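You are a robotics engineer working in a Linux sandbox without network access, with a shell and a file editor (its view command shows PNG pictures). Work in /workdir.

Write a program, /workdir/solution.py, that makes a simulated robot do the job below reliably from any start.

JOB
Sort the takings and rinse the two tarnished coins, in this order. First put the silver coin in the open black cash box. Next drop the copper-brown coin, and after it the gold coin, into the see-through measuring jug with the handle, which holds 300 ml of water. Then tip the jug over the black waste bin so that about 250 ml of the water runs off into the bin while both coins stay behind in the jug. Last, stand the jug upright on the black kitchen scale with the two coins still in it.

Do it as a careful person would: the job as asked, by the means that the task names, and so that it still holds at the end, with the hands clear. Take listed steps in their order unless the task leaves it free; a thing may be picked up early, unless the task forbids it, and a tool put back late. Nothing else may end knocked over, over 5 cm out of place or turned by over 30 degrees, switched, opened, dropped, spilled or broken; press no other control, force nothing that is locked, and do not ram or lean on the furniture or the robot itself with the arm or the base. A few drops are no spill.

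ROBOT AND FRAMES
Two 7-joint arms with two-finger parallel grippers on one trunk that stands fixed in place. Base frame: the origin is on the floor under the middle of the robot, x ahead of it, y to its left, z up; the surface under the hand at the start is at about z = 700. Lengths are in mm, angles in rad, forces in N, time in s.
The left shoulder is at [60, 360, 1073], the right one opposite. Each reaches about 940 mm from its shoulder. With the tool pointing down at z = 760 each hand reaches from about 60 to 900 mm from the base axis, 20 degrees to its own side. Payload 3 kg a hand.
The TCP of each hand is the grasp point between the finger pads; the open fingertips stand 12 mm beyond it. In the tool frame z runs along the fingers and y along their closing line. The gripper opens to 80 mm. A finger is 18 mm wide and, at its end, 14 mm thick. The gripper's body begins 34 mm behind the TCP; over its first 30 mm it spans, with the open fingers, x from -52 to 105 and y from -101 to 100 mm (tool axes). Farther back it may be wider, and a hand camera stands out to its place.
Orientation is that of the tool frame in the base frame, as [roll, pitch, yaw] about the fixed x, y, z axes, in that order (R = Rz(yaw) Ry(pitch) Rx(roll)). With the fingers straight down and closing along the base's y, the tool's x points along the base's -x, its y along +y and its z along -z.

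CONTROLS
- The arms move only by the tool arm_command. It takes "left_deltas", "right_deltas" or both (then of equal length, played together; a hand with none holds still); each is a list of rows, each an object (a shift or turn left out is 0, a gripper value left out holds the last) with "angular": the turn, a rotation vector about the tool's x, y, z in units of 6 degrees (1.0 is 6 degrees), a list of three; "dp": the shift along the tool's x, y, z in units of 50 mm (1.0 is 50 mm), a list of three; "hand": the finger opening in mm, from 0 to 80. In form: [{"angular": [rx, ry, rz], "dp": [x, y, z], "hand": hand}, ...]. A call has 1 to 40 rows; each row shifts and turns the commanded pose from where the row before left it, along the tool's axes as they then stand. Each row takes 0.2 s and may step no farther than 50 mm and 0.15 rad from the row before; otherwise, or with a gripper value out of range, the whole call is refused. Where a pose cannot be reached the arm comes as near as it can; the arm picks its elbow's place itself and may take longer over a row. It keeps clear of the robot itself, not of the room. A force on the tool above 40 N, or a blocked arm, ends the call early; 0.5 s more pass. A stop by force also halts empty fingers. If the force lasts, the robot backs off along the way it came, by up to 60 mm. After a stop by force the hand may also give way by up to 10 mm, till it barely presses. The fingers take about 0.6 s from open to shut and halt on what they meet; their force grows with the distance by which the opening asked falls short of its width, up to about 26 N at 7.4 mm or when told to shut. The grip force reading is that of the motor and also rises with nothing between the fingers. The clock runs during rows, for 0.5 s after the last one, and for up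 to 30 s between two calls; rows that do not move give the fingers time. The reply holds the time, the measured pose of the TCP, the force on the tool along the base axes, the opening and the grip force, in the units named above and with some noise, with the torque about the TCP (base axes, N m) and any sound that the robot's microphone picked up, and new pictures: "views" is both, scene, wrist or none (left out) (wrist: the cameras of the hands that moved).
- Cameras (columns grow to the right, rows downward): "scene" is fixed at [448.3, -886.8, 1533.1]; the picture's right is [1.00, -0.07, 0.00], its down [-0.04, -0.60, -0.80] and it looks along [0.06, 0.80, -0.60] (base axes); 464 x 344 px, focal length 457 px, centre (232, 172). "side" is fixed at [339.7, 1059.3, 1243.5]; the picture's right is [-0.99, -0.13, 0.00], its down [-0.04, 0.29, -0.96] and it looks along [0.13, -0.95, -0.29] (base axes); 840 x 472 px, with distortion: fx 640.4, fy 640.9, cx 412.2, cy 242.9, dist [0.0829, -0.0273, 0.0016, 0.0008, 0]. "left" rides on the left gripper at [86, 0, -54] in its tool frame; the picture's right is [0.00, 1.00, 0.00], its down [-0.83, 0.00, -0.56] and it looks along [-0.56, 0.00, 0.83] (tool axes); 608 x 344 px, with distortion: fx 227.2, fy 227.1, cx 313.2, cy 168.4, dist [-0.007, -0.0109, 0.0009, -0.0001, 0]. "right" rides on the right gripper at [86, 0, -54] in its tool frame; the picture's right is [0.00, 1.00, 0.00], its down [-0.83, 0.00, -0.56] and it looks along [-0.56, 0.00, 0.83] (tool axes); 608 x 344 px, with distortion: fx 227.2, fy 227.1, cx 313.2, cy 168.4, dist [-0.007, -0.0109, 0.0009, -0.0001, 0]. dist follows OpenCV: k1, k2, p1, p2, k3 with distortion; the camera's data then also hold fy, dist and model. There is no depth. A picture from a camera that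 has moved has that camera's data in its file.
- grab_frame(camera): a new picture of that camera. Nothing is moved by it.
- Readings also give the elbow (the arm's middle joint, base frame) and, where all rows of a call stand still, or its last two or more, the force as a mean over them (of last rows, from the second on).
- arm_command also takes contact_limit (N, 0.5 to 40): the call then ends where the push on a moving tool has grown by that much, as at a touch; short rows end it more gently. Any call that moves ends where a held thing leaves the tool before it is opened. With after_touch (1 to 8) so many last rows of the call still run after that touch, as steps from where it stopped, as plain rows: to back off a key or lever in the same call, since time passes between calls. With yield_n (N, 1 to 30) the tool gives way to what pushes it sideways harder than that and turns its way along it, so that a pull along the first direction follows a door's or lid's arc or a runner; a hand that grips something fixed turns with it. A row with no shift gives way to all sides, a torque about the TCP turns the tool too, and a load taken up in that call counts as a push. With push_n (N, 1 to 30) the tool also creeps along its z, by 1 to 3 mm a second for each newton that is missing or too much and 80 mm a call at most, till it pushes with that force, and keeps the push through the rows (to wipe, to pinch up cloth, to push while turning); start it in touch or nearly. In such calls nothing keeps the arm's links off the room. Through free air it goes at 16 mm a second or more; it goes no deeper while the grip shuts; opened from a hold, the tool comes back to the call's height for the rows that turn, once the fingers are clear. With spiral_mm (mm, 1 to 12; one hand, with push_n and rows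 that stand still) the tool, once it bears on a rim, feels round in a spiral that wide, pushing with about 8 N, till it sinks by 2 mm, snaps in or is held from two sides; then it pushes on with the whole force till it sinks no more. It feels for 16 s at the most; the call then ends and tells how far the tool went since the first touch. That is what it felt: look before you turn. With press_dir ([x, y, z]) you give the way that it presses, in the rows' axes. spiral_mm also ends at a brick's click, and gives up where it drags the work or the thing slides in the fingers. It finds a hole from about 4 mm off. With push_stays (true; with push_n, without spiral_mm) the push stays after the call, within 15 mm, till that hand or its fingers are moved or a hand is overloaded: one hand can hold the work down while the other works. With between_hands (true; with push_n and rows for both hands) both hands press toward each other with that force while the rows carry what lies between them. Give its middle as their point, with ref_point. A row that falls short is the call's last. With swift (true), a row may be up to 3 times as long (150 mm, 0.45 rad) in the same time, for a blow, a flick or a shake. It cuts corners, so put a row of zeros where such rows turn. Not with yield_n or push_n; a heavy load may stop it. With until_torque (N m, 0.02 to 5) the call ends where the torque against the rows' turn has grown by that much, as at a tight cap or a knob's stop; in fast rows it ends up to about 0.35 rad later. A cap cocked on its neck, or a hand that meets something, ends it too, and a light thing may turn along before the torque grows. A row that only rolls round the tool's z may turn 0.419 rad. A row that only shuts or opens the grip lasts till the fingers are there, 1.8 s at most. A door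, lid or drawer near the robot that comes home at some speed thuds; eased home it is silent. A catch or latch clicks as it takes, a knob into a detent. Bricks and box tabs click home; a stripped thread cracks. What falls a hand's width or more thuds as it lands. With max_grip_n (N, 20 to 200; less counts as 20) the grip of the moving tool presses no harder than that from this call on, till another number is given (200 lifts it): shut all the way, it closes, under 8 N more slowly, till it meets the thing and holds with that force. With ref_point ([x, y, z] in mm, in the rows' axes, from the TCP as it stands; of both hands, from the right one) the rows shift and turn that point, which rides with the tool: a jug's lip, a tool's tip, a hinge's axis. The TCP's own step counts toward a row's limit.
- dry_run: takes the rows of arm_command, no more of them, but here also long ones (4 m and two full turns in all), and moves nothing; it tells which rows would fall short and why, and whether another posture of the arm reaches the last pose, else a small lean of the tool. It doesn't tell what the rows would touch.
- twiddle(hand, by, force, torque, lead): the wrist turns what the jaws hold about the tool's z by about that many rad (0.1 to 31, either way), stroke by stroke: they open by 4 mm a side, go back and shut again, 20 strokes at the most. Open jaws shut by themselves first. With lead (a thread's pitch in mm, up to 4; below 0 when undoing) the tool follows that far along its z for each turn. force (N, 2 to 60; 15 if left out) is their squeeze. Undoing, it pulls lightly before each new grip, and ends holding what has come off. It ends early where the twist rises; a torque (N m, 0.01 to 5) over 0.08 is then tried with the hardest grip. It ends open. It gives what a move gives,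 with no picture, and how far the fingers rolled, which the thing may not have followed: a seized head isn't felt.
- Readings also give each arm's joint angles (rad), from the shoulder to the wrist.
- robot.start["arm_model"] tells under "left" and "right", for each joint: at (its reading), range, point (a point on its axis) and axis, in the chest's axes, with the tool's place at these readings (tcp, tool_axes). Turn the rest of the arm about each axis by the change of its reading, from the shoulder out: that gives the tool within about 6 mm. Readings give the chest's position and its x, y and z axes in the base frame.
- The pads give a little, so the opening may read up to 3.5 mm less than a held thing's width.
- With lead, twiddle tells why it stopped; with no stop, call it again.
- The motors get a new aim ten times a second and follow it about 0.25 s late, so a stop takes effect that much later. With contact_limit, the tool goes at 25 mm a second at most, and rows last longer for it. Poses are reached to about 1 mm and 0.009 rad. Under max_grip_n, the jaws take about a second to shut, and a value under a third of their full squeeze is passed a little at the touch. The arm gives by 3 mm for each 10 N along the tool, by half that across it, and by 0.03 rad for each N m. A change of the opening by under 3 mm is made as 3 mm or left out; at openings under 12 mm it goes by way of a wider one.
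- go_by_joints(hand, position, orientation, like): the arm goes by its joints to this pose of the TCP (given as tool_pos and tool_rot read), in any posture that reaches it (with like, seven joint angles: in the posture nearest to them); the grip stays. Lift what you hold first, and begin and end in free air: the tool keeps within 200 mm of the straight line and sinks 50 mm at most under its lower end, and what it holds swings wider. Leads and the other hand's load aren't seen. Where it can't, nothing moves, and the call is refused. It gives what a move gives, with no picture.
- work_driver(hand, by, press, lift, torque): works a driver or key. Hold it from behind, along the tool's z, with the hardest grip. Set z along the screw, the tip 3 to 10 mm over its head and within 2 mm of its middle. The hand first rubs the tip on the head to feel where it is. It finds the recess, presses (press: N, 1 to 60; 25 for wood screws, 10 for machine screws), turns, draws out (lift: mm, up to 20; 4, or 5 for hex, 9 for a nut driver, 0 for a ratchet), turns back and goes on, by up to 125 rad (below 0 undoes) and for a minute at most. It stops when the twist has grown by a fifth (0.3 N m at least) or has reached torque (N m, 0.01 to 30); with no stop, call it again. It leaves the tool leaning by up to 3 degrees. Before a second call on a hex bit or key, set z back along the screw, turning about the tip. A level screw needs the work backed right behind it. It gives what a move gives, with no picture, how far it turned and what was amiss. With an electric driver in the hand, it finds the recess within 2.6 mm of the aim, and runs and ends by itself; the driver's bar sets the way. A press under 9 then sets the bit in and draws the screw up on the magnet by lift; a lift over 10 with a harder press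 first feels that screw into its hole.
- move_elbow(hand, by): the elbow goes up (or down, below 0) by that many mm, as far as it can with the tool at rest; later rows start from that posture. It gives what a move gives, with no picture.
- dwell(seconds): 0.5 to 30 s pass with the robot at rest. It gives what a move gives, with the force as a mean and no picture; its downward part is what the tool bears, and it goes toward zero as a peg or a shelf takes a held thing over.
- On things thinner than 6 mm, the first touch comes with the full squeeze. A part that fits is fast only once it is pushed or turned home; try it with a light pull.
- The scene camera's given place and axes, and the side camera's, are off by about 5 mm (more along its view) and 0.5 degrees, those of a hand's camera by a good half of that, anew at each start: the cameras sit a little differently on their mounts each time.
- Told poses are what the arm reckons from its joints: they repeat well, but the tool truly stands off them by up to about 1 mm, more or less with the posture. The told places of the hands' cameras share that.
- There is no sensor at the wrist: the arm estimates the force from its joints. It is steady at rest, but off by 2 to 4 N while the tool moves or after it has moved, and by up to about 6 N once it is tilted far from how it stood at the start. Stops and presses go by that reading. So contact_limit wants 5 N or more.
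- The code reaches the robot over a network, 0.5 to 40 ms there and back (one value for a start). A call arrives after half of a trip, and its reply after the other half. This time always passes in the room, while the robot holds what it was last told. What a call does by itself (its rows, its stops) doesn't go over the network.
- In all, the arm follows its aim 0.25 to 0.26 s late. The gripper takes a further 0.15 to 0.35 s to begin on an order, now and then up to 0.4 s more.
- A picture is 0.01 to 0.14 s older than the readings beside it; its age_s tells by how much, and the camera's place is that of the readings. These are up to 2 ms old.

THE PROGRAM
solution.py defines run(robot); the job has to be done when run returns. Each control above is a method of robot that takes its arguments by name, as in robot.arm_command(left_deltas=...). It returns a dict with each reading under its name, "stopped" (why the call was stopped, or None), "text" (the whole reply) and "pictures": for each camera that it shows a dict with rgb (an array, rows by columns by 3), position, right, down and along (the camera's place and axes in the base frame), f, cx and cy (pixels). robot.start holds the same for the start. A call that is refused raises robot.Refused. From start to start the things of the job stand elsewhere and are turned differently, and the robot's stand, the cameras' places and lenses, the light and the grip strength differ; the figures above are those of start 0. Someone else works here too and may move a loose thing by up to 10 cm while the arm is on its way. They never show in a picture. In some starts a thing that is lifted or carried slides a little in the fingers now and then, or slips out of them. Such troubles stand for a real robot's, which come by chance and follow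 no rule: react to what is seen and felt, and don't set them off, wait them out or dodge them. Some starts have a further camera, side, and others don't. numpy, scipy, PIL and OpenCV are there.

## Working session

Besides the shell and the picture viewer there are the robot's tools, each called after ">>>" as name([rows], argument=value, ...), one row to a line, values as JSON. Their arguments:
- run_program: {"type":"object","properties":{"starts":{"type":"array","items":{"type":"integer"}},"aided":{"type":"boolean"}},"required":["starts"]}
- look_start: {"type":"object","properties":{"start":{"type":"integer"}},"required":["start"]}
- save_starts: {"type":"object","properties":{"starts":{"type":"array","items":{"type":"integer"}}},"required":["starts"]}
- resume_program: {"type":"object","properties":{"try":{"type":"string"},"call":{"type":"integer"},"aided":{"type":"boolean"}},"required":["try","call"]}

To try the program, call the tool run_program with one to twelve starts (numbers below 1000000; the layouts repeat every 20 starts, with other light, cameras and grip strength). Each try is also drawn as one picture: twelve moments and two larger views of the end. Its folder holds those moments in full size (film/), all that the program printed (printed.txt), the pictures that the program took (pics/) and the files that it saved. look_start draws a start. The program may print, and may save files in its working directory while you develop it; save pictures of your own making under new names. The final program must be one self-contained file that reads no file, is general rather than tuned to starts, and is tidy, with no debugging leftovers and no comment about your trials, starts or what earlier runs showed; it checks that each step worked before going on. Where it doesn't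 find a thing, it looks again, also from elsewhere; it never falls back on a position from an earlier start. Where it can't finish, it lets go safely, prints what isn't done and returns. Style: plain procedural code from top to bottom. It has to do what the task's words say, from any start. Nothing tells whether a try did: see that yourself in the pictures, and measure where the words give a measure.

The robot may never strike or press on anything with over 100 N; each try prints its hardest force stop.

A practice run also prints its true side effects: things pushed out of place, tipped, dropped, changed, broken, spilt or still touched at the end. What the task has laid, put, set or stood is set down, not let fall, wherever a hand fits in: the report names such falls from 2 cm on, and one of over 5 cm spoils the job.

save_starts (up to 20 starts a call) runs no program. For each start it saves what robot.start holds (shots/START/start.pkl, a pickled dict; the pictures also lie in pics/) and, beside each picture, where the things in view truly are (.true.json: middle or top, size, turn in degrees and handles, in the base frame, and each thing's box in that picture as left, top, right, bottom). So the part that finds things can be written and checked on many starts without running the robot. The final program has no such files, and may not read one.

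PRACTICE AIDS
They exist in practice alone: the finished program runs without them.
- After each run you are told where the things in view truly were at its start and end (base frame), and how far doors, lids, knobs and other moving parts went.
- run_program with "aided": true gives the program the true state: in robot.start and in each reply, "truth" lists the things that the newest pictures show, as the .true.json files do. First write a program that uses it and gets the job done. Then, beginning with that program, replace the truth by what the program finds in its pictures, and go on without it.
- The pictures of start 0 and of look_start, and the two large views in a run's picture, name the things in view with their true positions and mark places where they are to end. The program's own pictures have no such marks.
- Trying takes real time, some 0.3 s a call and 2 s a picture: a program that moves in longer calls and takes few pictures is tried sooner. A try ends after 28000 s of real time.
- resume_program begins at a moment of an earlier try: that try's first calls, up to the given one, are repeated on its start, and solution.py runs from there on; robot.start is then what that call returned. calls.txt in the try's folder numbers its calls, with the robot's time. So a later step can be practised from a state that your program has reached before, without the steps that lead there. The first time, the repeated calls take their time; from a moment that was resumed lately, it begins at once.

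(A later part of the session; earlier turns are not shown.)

View /workdir/v/scene_0.png

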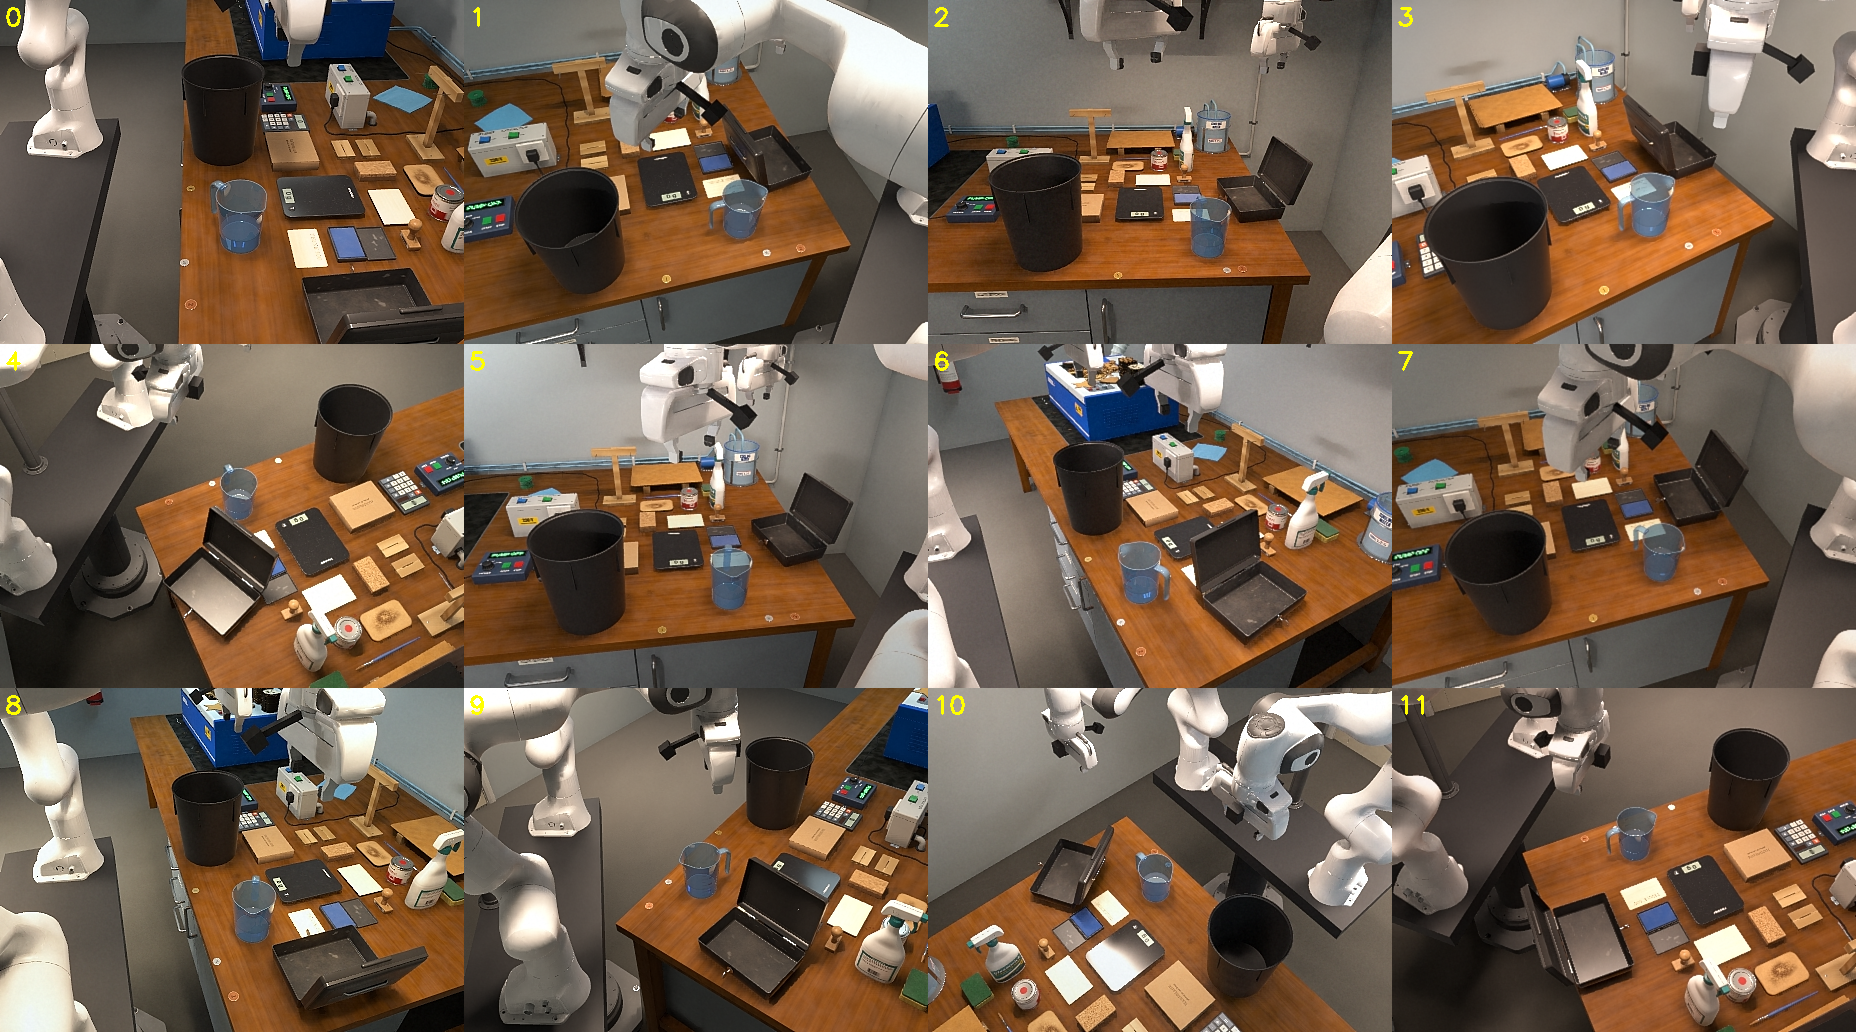

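View /workdir/v/scene_12.png

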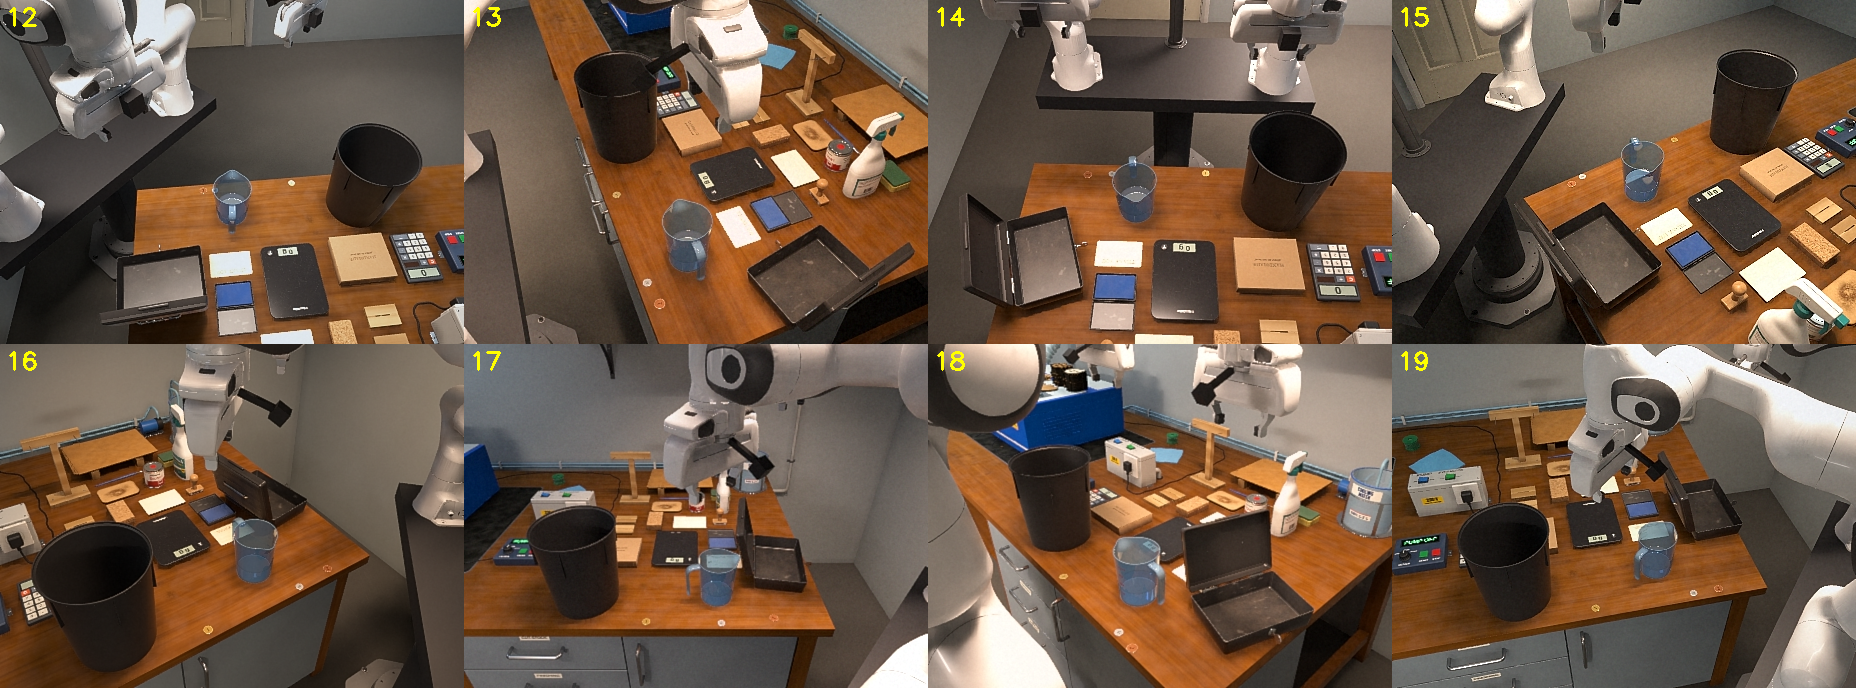

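View /workdir/v/right_0.png

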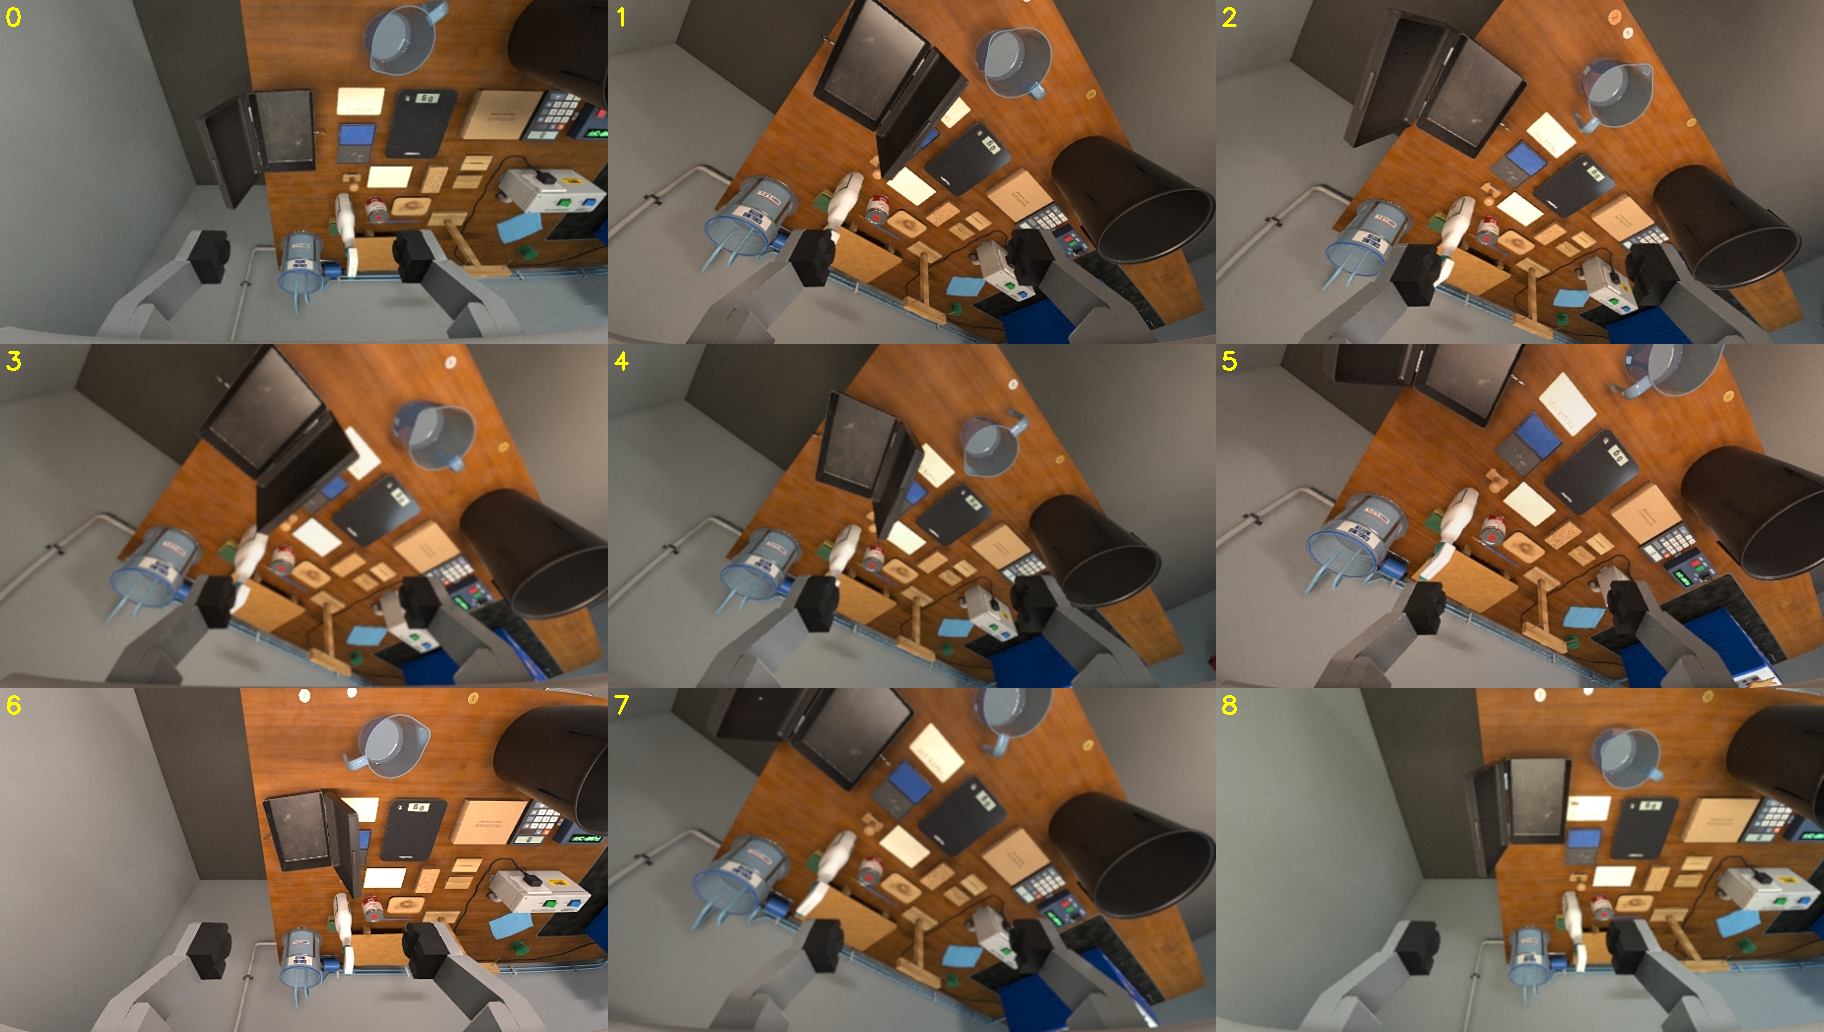

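View /workdir/v/side_0.png

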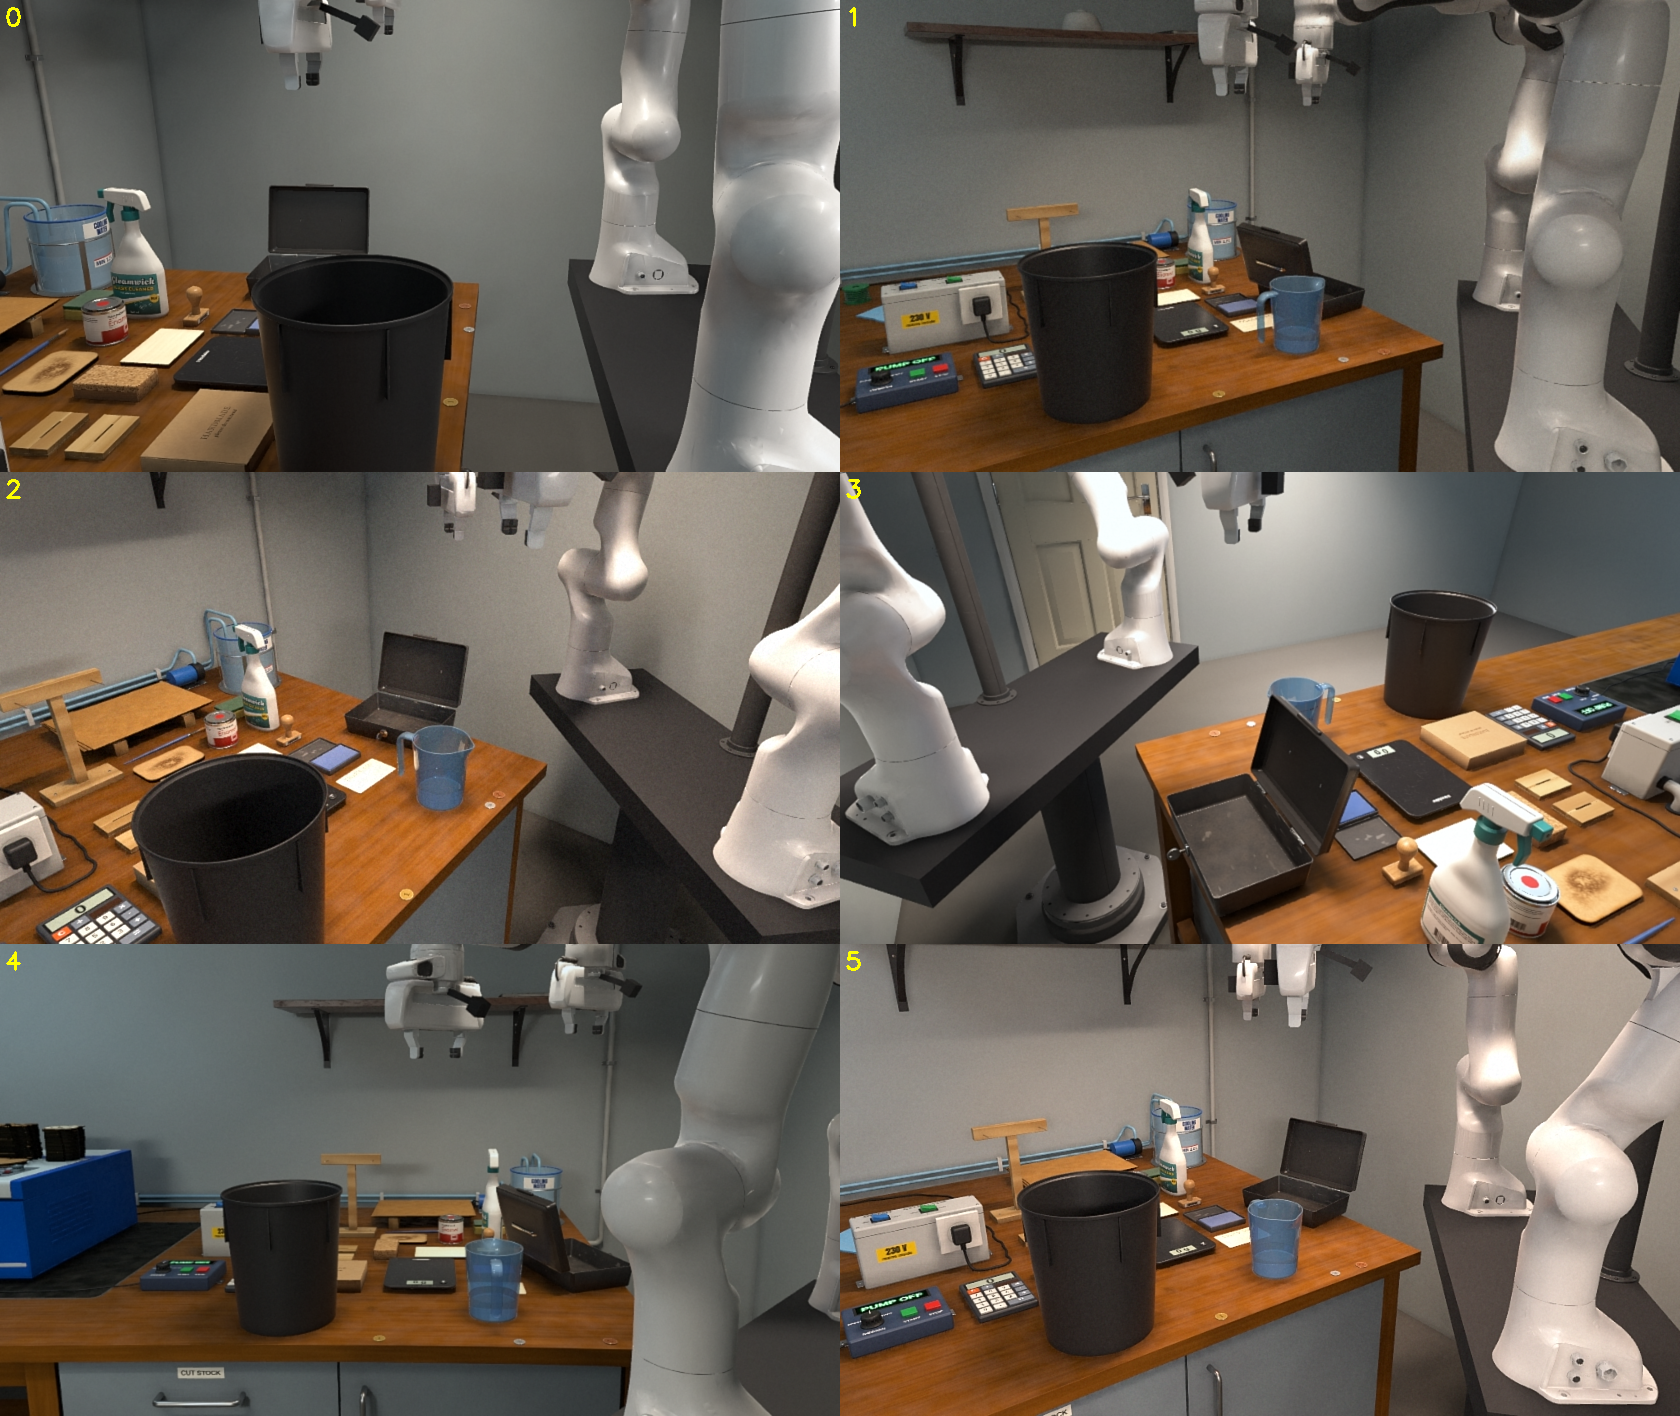

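```bash
mkdir -p /workdir/dev; cd /workdir/dev; cat > xlib.py <<'EOF'
import numpy as np, cv2, time, pickle
from scipy.spatial.transform import Rotation as Rot
S = {}
def unit(v):
    v=np.asarray(v,float); return v/np.linalg.norm(v)
def upd(r):
    S['r']=r
    if r.get('truth'):
        tr=r['truth']
        tr=tr['things'] if isinstance(tr,dict) else tr
        S['truth']=tr
    return r
def pose(h):
    r=S['r']; return np.array(r[h+'_tool_pos'],float), Rot.from_euler('xyz',r[h+'_tool_rot']).as_matrix()
def down(yaw,pitch=0.0):
    # yaw: direction of tool -x (the way the camera looks) ; pitch>0: fingers point forward
    R=Rot.from_euler('z',yaw).as_matrix()@Rot.from_euler('y',-pitch).as_matrix()@np.diag([-1.,1,-1])
    return R
def mkrows(p0,R0,p1,R1,step=45,turn=0.14,grip=None):
    rv=Rot.from_matrix(R0.T@R1).as_rotvec()
    n=max(1,int(np.ceil(max(np.linalg.norm(p1-p0)/step,np.linalg.norm(rv)/turn))))
    rows=[]
    for i in range(n):
        Ri=R0@Rot.from_rotvec(rv*i/n).as_matrix()
        row={'dp':(Ri.T@(p1-p0)/n/50).tolist(),'angular':(rv/n/np.radians(6)).tolist()}
        if grip is not None: row['hand']=grip
        rows.append(row)
    return rows
def show(h,tag=''):
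    r=S['r']
    print(tag,h,'t',r['time_s'],'p',r[h+'_tool_pos'],'rot',r[h+'_tool_rot'],'F',r[h+'_ft_force'],'M',r[h+'_moment'],'w',r[h+'_grip_width'],'gf',r[h+'_grasp_force'],'q',r[h+'_joint angles'],'stop',r['stopped'])
def go(robot,h,p,R=None,step=45,turn=0.14,grip=None,tag='',**kw):
    p0,R0=pose(h); p=np.array(p,float)
    if R is None: R=R0
    rows=mkrows(p0,R0,p,R,step,turn,grip)
    for i in range(0,len(rows),40):
        k=dict(kw)
        if i+40<len(rows): k.pop('views',None)
        r=upd(robot.arm_command(**{h+'_deltas':rows[i:i+40]},**k))
        if r['stopped']: break
    show(h,tag)
    return r
def grip(robot,h,w,**kw):
    r=upd(robot.arm_command(**{h+'_deltas':[{'hand':w}]},**kw)); show(h,'grip'); return r
def thing(name,size=None):
    for t in S['truth']:
        if t['name']==name and (size is None or abs(t['size'][0]-size)<0.6): return t
def lookat(eye,target,up=(0,0,1)):
    a=unit(np.array(target,float)-eye)
    # fingers appear low in the picture; picture's down = 'up'
    d=np.array(up,float); d=unit(d-a*(d@a)); r=np.cross(d,a)
    C=np.c_[r,d,a]
    Ct=np.c_[[0,1,0],unit([-0.8268,0,-0.5626]),unit([-0.5626,0,0.8268])]
    R=C@Ct.T
    return np.array(eye,float)-R@np.array([86,0,-54.]),R
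EOF
cat > e1.py <<'EOF'
def run(robot):
    upd(robot.start)
    print(robot.start.keys()); print(robot.start['truth'])
    print([a for a in dir(robot) if not a.startswith('_')])
    J=np.array(thing('measuring jug')['centre']); 
    # right hand: overview
    go(robot,'right',[400,-100,1150],down(0,-0.4),views='wrist'); print(S['r']['text'])
    go(robot,'right',[500,-50,950],down(0,-0.3),views='wrist')
    go(robot,'right',[420,-120,900],down(np.radians(40),0.3),views='wrist')
    go(robot,'right',[420,-135,820],down(np.radians(40),0.6),views='wrist')
    go(robot,'right',[420,-135,900],down(np.radians(40),0.0))
    c=np.array(thing('coin',21)['centre']) if thing('coin',21) else np.array([390,-129,701.])
    c=np.array([390,-129,701.])
    go(robot,'right',c+[0,0,120],down(0),views='wrist')
    go(robot,'right',c+[0,0,40],down(0),grip=40,views='wrist')
    go(robot,'right',c+[0,0,18],down(0))
    r=go(robot,'right',c+[0,0,5],down(0),step=2,contact_limit=5,views='wrist'); print(r['text'])
    r=upd(robot.dwell(seconds=0.5)); show('right','dwell')
    grip(robot,'right',0,views='wrist')
    go(robot,'right',c+[0,0,40],down(0),step=10,views='wrist'); print(S['r']['text'])
    go(robot,'right',c+[0,0,250],down(0),views='wrist')
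    # left camera looks at the right gripper
    go(robot,'right',[450,-100,1150],down(0))
    p,R=lookat(np.array([450,190,1220.]),[450,-100,1210],up=(0,0,1))
    print(robot.dry_run(left_deltas=mkrows(*pose('left'),p,R,step=4000,turn=7))['text'])
    go(robot,'left',[500,250,1250],down(-np.pi/2,0.0))
    go(robot,'left',p,R,views='both')
    go(robot,'right',[450,-100,1150],down(np.pi/2))
    upd(robot.grab_frame(camera='left'))
EOF
cat xlib.py e1.py > ../solution.py
```

```text
(no output)
```

>>> run_program(starts=[0], aided=true)

```text
start 0: the program ran to its end; ended at 30 s after 19 calls; force stops 0; side effects: coin is still touched; picture: runs/002_start0/film.png
truly, at the start (base frame, mm): coin middle [390.0, -129.0, 701.0], turned -98.0 degrees; cash box middle [773.0, -312.0, 726.0], turned -177.0 degrees; coin middle [405.0, -250.0, 701.0], turned -90.0 degrees; measuring jug middle [520.0, -50.0, 772.0], turned 130.0 degrees; coin middle [405.0, 150.0, 701.0], turned -90.0 degrees; waste bin middle [510.0, 350.0, 835.0], turned -90.0 degrees; kitchen scale pan top [778.0, 80.0, 718.0], turned -90.0 degrees
truly, at the end (base frame, mm): coin middle [450.0, -100.0, 1139.0], turned -8.0 degrees; cash box middle [773.0, -312.0, 726.0], turned -177.0 degrees; coin middle [405.0, -250.0, 701.0], turned -90.0 degrees; measuring jug middle [520.0, -50.0, 772.0], turned 130.0 degrees; coin middle [405.0, 150.0, 701.0], turned -90.0 degrees; waste bin middle [510.0, 350.0, 835.0], turned -90.0 degrees; kitchen scale pan top [778.0, 80.0, 718.0], turned -90.0 degrees
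truly, parts that move: kitchen scale tare button slides from 0 (shut) to 2 (open) mm: -0 at the start, -0 to -0 on the way, -0 at the end; cash box key turns from 0 (shut) to 90 (open) degrees: 0 at the start, 0 to 0 on the way, 0 at the end; cupboard door turns from 0 (shut) to 110 (open) degrees: 0 at the start, 0 to 0 on the way, 0 at the end
t axes: [[1.0, 0.0, 0.0], [0.0, 1.0, 0.0], [0.0, 0.0, 1.0]]
stopped in row 5 (right hand): the force on the tool changed by as much as was asked; the commanded pose now lies on the row's line, as far along as the tool got
dwell right t 16.3 p [389.9, -128.1, 712.9] rot [-3.14, 0.0, -3.142] F [1.2, 0.3, 0.3] M [0.01, 0.13, 0.25] w 40.1 gf 0.0 q [-1.307, -0.967, 2.22, 2.452, 1.602, 0.716, -0.422] stop None
grip right t 17.6 p [390.1, -128.6, 712.7] rot [3.135, 0.0, 3.142] F [0.9, 0.4, -0.3] M [0.08, 0.11, 0.23] w 19.9 gf 26.6 q [-1.311, -0.963, 2.22, 2.454, 1.614, 0.716, -0.436] stop None
 right t 18.8 p [390.2, -129.0, 740.3] rot [-3.14, 0.0, 3.141] F [1.0, 0.2, -1.4] M [0.01, 0.0, 0.13] w 19.9 gf 25.8 q [-1.253, -0.908, 2.143, 2.496, 1.524, 0.724, -0.382] stop None
time_s: 18.8
left_tool_pos: [619.6, 157.9, 1201.1]
left_tool_rot: [-3.141, 0.0, -3.142]
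left_ft_force: [-0.1, -0.2, 1.3]
left_moment: [-0.05, -0.07, -0.04]
left_grip_width: 80.0
left_grasp_force: 0.1
left_joint angles: [0.246, 0.106, 0.108, 1.602, -0.012, 1.435, 0.354]
left_elbow: [168.9, 323.0, 1379.0]
right_tool_pos: [390.2, -129.0, 740.3]
right_tool_rot: [-3.14, 0.0, 3.141]
right_ft_force: [1.0, 0.2, -1.4]
right_moment: [0.01, 0.0, 0.13]
right_grip_width: 19.9
right_grasp_force: 25.8
right_joint angles: [-1.253, -0.908, 2.143, 2.496, 1.524, 0.724, -0.382]
right_elbow: [38.8, -76.1, 1232.0]
right joints allow a turn about the tool's z of: [2.443, -3.316]
chest position: [0.3, 0.1, 1072.9]
chest axes: [[1.0, 0.0, -0.0001], [0.0, 1.0, -0.0001], [0.0001, 0.0001, 1.0]]
 right t 20.3 p [390.1, -129.0, 952.0] rot [-3.14, -0.002, 3.141] F [0.7, 0.0, -2.3] M [-0.05, 0.01, -0.01] w 19.9 gf 26.0 q [-0.668, -0.815, 1.302, 2.608, 0.935, 1.058, -0.068] stop None
 right t 21.9 p [450.1, -99.1, 1149.4] rot [-3.14, -0.002, 3.141] F [1.1, 0.5, -1.2] M [0.01, -0.11, 0.26] w 19.9 gf 26.0 q [-0.785, -0.763, 1.065, 2.129, 0.651, 1.473, 0.054] stop None
every row is in reach
 left t 24.9 p [499.4, 250.1, 1249.5] rot [3.138, 0.004, 1.567] F [1.2, -1.6, 1.2] M [0.03, 0.02, 0.01] w 80.0 gf 0.1 q [0.262, -0.33, -0.014, 1.965, -0.002, 1.503, -1.326] stop None
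 left t 26.8 p [450.9, 95.8, 1258.1] rot [-3.14, 0.934, 1.576] F [1.3, -2.7, -0.5] M [-0.07, 0.09, 0.08] w 80.0 gf 0.1 q [0.475, -0.492, -0.124, 2.3, 0.915, 1.124, -1.543] stop None
 right t 29.7 p [450.1, -100.1, 1150.6] rot [-3.14, 0.0, -1.569] F [1.9, -0.7, -0.4] M [0.04, 0.19, 0.25] w 19.9 gf 26.6 q [-0.464, -0.494, 0.89, 2.159, 0.389, 1.326, -1.307] stop None
```

```bash
cd /workdir; ls -R runs/002_start0; head -c 6000 runs/002_start0/printed.txt; cat runs/002_start0/calls.txt
cat > dev/mont.py <<'EOF'
import sys,cv2,numpy as np
def mont(files,out,n=2,s=1.0,lab=True):
    ims=[cv2.imread(f) if isinstance(f,str) else f for f in files]
    ims=[cv2.resize(i,None,fx=s,fy=s,interpolation=cv2.INTER_CUBIC if s>1 else cv2.INTER_AREA) for i in ims]
    H=max(i.shape[0] for i in ims);W=max(i.shape[1] for i in ims);o=[]
    for f,i in zip(files,ims):
        a=np.zeros((H,W,3),np.uint8);a[:i.shape[0],:i.shape[1]]=i
        if lab and isinstance(f,str): cv2.putText(a,f.split('/')[-1][:-4],(4,14),0,0.5,(0,255,255),1)
        o.append(a)
    while len(o)%n:o.append(np.zeros_like(o[0]))
    cv2.imwrite(out,np.vstack([np.hstack(o[j:j+n]) for j in range(0,len(o),n)]))
if __name__=='__main__':
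    mont(sys.argv[4:],sys.argv[1],int(sys.argv[2]),float(sys.argv[3]))
EOF
```

```text
runs/002_start0:
calls.txt
film
film.png
pics
printed.txt
solution.py

runs/002_start0/film:
00_0s.png
01_6s.png
02_6s.png
03_12s.png
04_12s.png
05_18s.png
06_18s.png
07_25s.png
08_25s.png
09_27s.png
10_27s.png
11_30s.png

runs/002_start0/pics:
000_left.json
000_left.png
000_right.json
000_right.png
000_scene.json
000_scene.png
000_side.json
000_side.png
001_right.json
001_right.png
002_right.json
002_right.png
003_right.json
003_right.png
005_right.json
005_right.png
007_right.json
007_right.png
009_right.json
009_right.png
011_right.json
011_right.png
013_right.json
013_right.png
015_right.json
015_right.png
016_right.json
016_right.png
021_left.json
021_left.png
021_scene.json
021_scene.png
023_left.json
023_left.png
dict_keys(['stopped', 'text', 'time_s', 'left_tool_pos', 'left_tool_rot', 'left_ft_force', 'left_moment', 'left_grip_width', 'left_grasp_force', 'left_joint angles', 'left_elbow', 'right_tool_pos', 'right_tool_rot', 'right_ft_force', 'right_moment', 'right_grip_width', 'right_grasp_force', 'right_joint angles', 'right_elbow', 'chest position', 'chest axes', 'truth', 'pictures', 'arm_model'])
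[{'name': 'coin', 'centre': [390.0, -129.0, 701.0], 'size': [21.0, 21.0, 2.0], 'yaw': -98.0, 'tilt': 0, 'foot_top_z': [700.0, 702.0]}, {'name': 'cash box', 'centre': [773.0, -312.0, 726.0], 'size': [250.0, 168.0, 53.0], 'yaw': -177.0, 'tilt': 0, 'foot_top_z': [700.0, 753.0]}, {'name': 'coin', 'centre': [405.0, -250.0, 701.0], 'size': [26.0, 26.0, 2.0], 'yaw': -90.0, 'tilt': 0, 'foot_top_z': [700.0, 702.0]}, {'name': 'measuring jug', 'centre': [520.0, -50.0, 772.0], 'size': [173.0, 120.0, 145.0], 'yaw': 130.0, 'tilt': 0, 'foot_top_z': [700.0, 845.0], 'handles': [[468.0, 12.0, 780.0]]}, {'name': 'coin', 'centre': [405.0, 150.0, 701.0], 'size': [23.0, 23.0, 2.0], 'yaw': -90.0, 'tilt': 0, 'foot_top_z': [700.0, 702.0]}, {'name': 'waste bin', 'centre': [510.0, 350.0, 835.0], 'size': [240.0, 240.0, 270.0], 'yaw': -90.0, 'tilt': 0, 'foot_top_z': [700.0, 970.0]}, {'name': 'kitchen scale pan', 'top': [778.0, 80.0, 718.0], 'size': [146.0, 140.0], 'yaw': -90.0}]
['Refused', 'start']
 right t 1.8 p [399.3, -100.1, 1150.4] rot [-3.138, -0.4, -3.142] F [1.2, -2.1, -0.5] M [0.27, 0.11, 0.12] w 80.0 gf 0.1 q [0.272, -0.201, 0.257, 2.047, 0.243, 1.644, 0.489] stop None
time_s: 1.8
left_tool_pos: [619.5, 157.7, 1201.1]
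left_tool_rot: [-3.141, 0.0, -3.142]
left_ft_force: [-0.1, 0.1, 1.3]
left_moment: [0.03, 0.0, -0.07]
left_grip_width: 80.0
left_grasp_force: 0.0
left_joint angles: [0.246, 0.106, 0.108, 1.602, -0.012, 1.435, 0.354]
left_elbow: [169.1, 323.0, 1379.0]
right_tool_pos: [399.3, -100.1, 1150.4]
right_tool_rot: [-3.138, -0.4, -3.142]
right_ft_force: [1.2, -2.1, -0.5]
right_moment: [0.27, 0.11, 0.12]
right_grip_width: 80.0
right_grasp_force: 0.1
right_joint angles: [0.272, -0.201, 0.257, 2.047, 0.243, 1.644, 0.489]
right_elbow: [68.9, -336.0, 1399.0]
right joints allow a turn about the tool's z of: [1.571, -4.189]
chest position: [0.2, -0.1, 1072.9]
chest axes: [[1.0, 0.0, 0.0], [0.0, 1.0, 0.0001], [0.0, -0.0001, 1.0]]
 right t 3.6 p [500.1, -49.5, 949.5] rot [-3.14, -0.3, 3.14] F [0.1, -1.4, -1.2] M [0.17, 0.0, 0.22] w 80.0 gf 0.0 q [0.302, 0.265, 0.278, 2.026, 0.101, 1.115, 0.524] stop None
 right t 5.6 p [420.6, -119.8, 900.6] rot [3.142, 0.304, -2.445] F [-0.1, 2.7, -0.8] M [-0.18, -0.13, 0.11] w 80.0 gf 0.1 q [0.351, -0.063, 0.291, 2.796, 0.318, 0.11, -0.363] stop None
 right t 9.0 p [419.4, -134.4, 819.7] rot [3.138, 0.599, -2.442] F [0.4, 2.4, -0.1] M [-0.16, -0.31, 0.08] w 80.0 gf 0.1 q [-1.065, -0.775, 1.913, 2.672, 2.349, 0.658, -1.829] stop None
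 right t 10.6 p [420.0, -135.6, 900.4] rot [3.14, 0.001, -2.447] F [0.5, 0.1, -0.6] M [0.06, -0.03, 0.13] w 80.0 gf 0.1 q [-0.906, -0.656, 1.546, 2.574, 0.951, 0.85, -0.805] stop None
 right t 12.1 p [390.1, -129.4, 820.1] rot [-3.14, 0.0, -3.142] F [0.6, -0.7, -0.9] M [0.19, -0.11, 0.13] w 80.0 gf 0.0 q [-1.037, -0.77, 1.852, 2.595, 1.265, 0.777, -0.239] stop None
 right t 13.0 p [389.6, -129.2, 741.5] rot [-3.14, 0.0, -3.142] F [0.5, -0.7, 0.5] M [-0.01, -0.04, 0.25] w 40.1 gf 0.1 q [-1.251, -0.902, 2.142, 2.499, 1.517, 0.723, -0.379] stop None
 right t 13.7 p [390.2, -128.5, 718.8] rot [-3.14, 0.0, -3.142] F [1.1, 0.4, -0.7] M [-0.06, 0.09, 0.24] w 40.1 gf 0.1 q [-1.297, -0.953, 2.206, 2.461, 1.585, 0.716, -0.414] stop None
 right t 15.3 p [389.8, -128.1, 712.8] rot [-3.14, 0.0, -3.142] F [1.2, 0.1, 0.5] M [0.01, 0.13, 0.25] w 40.1 gf 0.0 q [-1.307, -0.967, 2.22, 2.452, 1.602, 0.716, -0.422] stop stopped in row 5 (right hand): the force on the tool changed by as much as was asked; the commanded pose now lies on the row's line, as far along as the tool got
time_s: 15.3
left_tool_pos: [619.5, 157.8, 1201.2]
left_tool_rot: [-3.141, 0.0, -3.142]
left_ft_force: [-0.3, -0.3, 1.0]
left_moment: [-0.04, -0.11, -0.03]
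left_grip_width: 80.0
left_grasp_force: 0.0
left_joint angles: [0.246, 0.106, 0.108, 1.602, -0.012, 1.435, 0.354]
left_elbow: [168.9, 323.0, 1379.0]
right_tool_pos: [389.8, -128.1, 712.8]
right_tool_rot: [-3.14, 0.0, -3.142]
right_ft_force: [1.2, 0.1, 0.5]
right_moment: [0.01, 0.13, 0.25]
right_grip_width: 40.1
right_grasp_force: 0.0
right_joint angles: [-1.307, -0.967, 2.22, 2.452, 1.602, 0.716, -0.422]
right_elbow: [48.0, -64.1, 1211.0]
right joints allow a turn about the tool's z of: [2.443, -3.142]
chest position: [0.2, 0.0, 1072.9]
chest axes: [[1.0, 0.0, 0.0], [0.0, 1.0, 0.0], [0.0, 0.0, 1.0]]
stopped in row 5 (right hand): the force on the tool changed by as much as was asked; the commanded pose now lies on the row's line, as far along as the tool got
dwell right t 16.3 p [389.9, -128.1, 712.9] rot [-3.14, 0.0, -3.142] F [1.2, 0.3, 0.3] M [0.01, 0.13, 0.25] w 40.1 gf 0.0 q [-1.307, -0.967, 2.22, 2.452, 1.602, 0.716, -0.422] stop None
grip right t 17.6 p [390.1, -128.6, 712.7] rot [3.135, 0.0, 3.142] F [0.9, 0.4, -0.3] M [0.08, 0.11, 0.23] w 19.9 gf 26.6 q [-1.311, -0.963, 2.22, 2.454, 1.614, 0.716, -0.436] stop None
 right t 18.8 p [390.2, -129.0, 740.3] rot [-3.14, 0.0, 3.141] F [1.0, 0.2, -1.4] M [0.01, 0.0, 0.13] w 19.9 gf 25.8 q [-1.253, -0.908, 2.143, 2.496, 1.524, 0.724, -0.382] stop None
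time_s: 18.8
left_tool_pos: [619.6, 157.9, 1201.1]
left_tool_rot: [-3.141, 0.0, -3.142]
left_ft_force: [-0.1, -0.2, 1.3]
left_moment: [-0.05, -0.07, -0.04]
left_grip_width: 80.0
left_grasp_force: 0.1
left_joint angles: [0.246, 0.106, 0.108, 1.602, -0.012, 1.435, 0.354]
left_elbow: [168.9, 323.0, 1379.0]
right_tool_pos: [390.2, -129.0, 740.3]
right_tool_rot: [-3.14, 0.0, 3.141]
right_ft_force: [1.0, 0.2, -1.4]
right_moment: [0.01, 0.0, 0.13]
right_grip_width: 19.9
right_grasp_force: 25.8
right_joint angles: [-1.253, -0.908, 2.143, 2.496, 1.524, 0.724, -0.381 1.8 s arm_command
2 3.6 s arm_command
3 5.6 s arm_command
4 9.0 s arm_command
5 10.6 s arm_command
6 12.1 s arm_command
7 13.0 s arm_command
8 13.7 s arm_command
9 15.3 s arm_command
10 16.3 s dwell
11 17.6 s arm_command
12 18.8 s arm_command
13 20.3 s arm_command
14 21.9 s arm_command
15 22.0 s dry_run
16 24.9 s arm_command
17 26.8 s arm_command
18 29.7 s arm_command
19 29.7 s grab_frame
```

```bash
cd /workdir; P=runs/002_start0/pics; python3 dev/mont.py v/a.png 3 1.0 $P/00[1-9]_right.png $P/01*_right.png $P/02*_left.png
```

```text
(no output)
```

View /workdir/v/a.png

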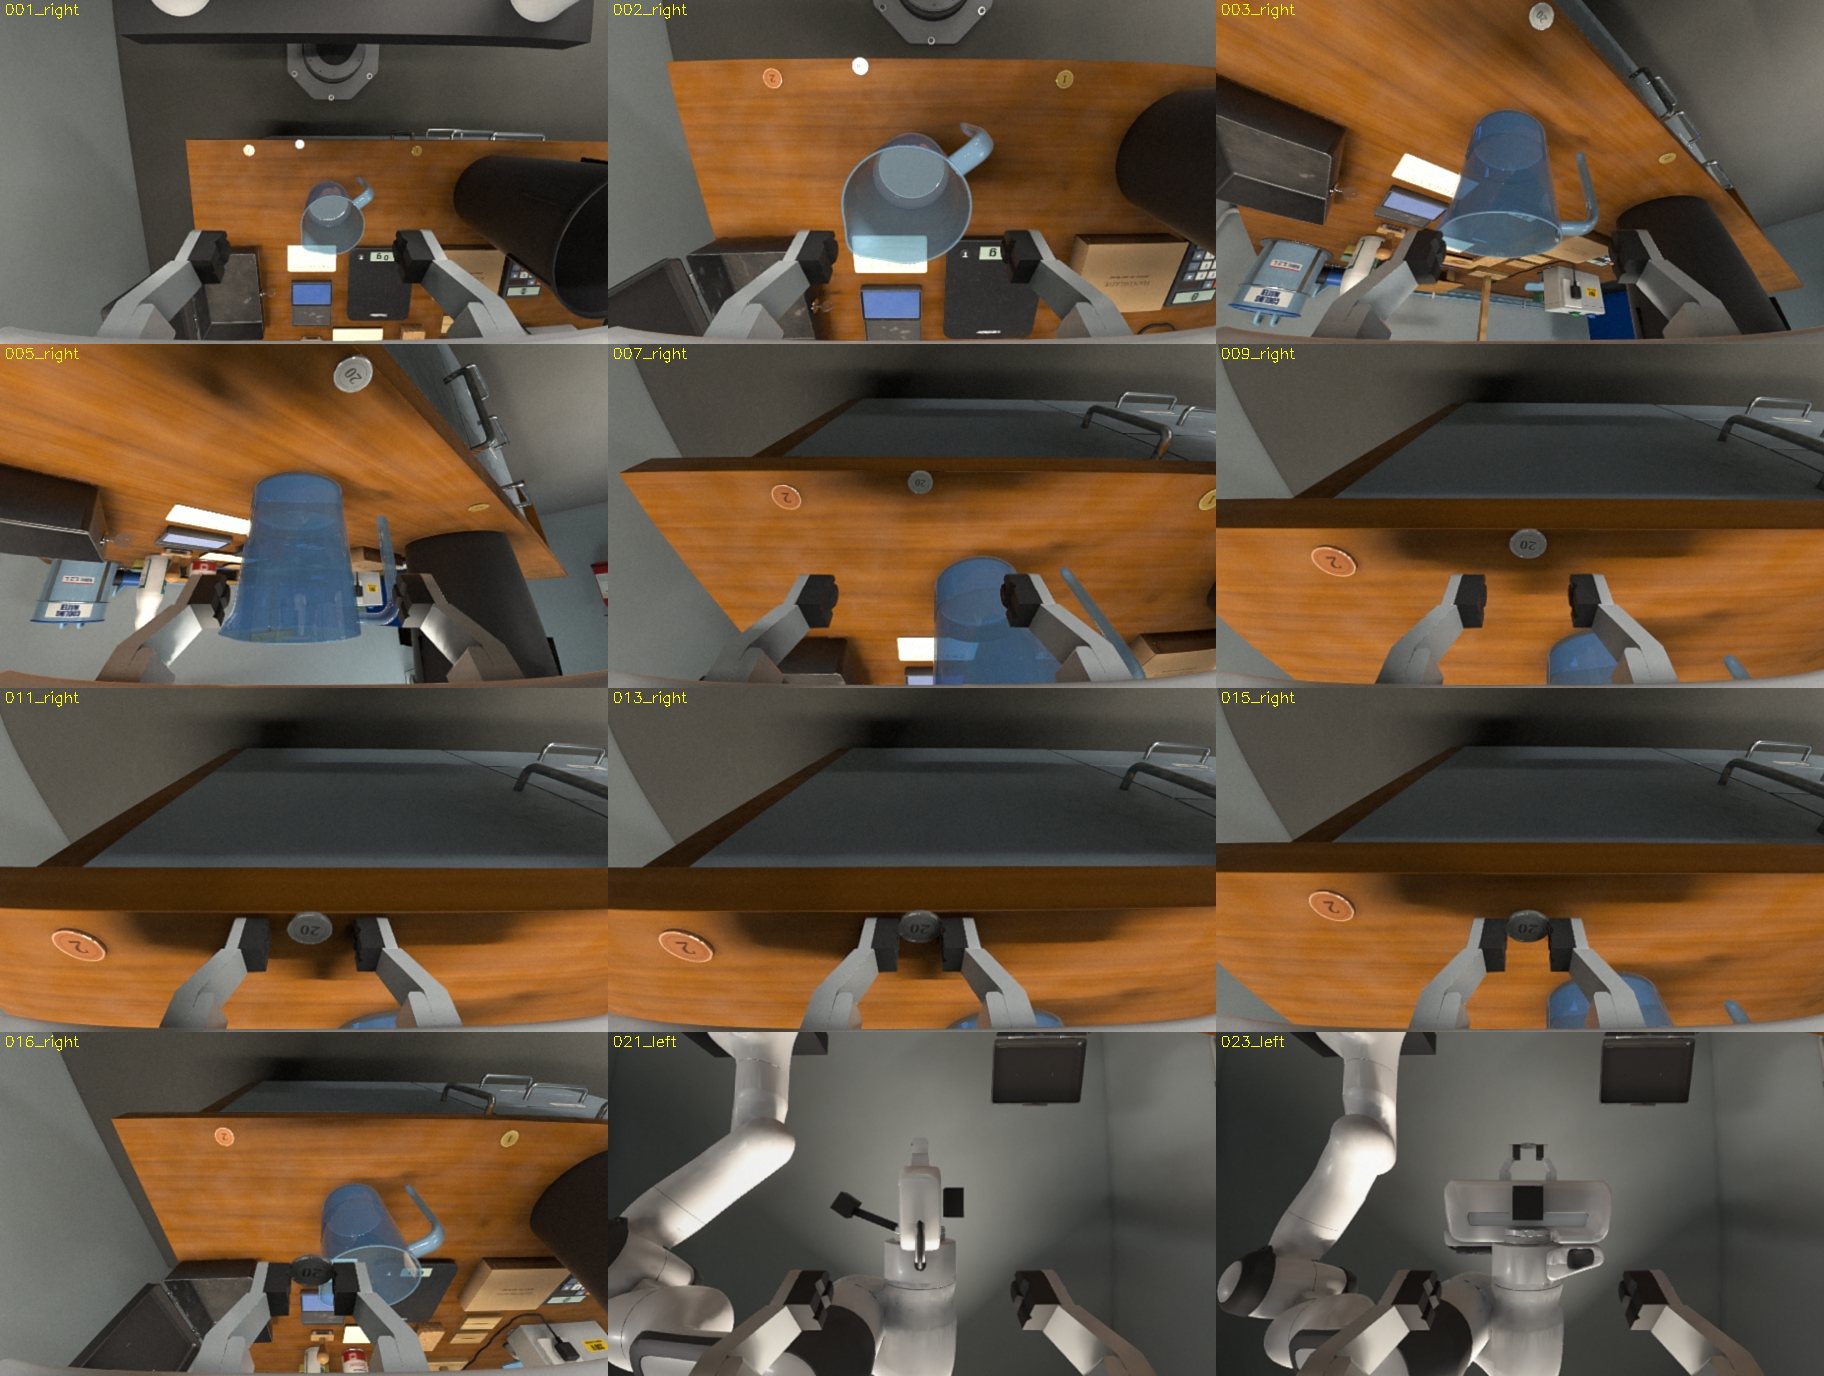

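```bash
cd /workdir; P=runs/002_start0/pics; python3 -c "
import cv2,numpy as np
a=cv2.imread('$P/005_right.png')[100:320,180:440];b=cv2.imread('$P/002_right.png')[80:300,180:440];c=cv2.imread('$P/003_right.png')[80:300,190:450];d=cv2.imread('$P/023_left.png')[80:300,190:450]
o=np.vstack([np.hstack([a[::-1,::-1],b]),np.hstack([c[::-1,::-1],d])])
cv2.imwrite('v/a.png',cv2.resize(o,None,fx=3.2,fy=3.2,interpolation=cv2.INTER_CUBIC))"
```

```text
(no output)
```

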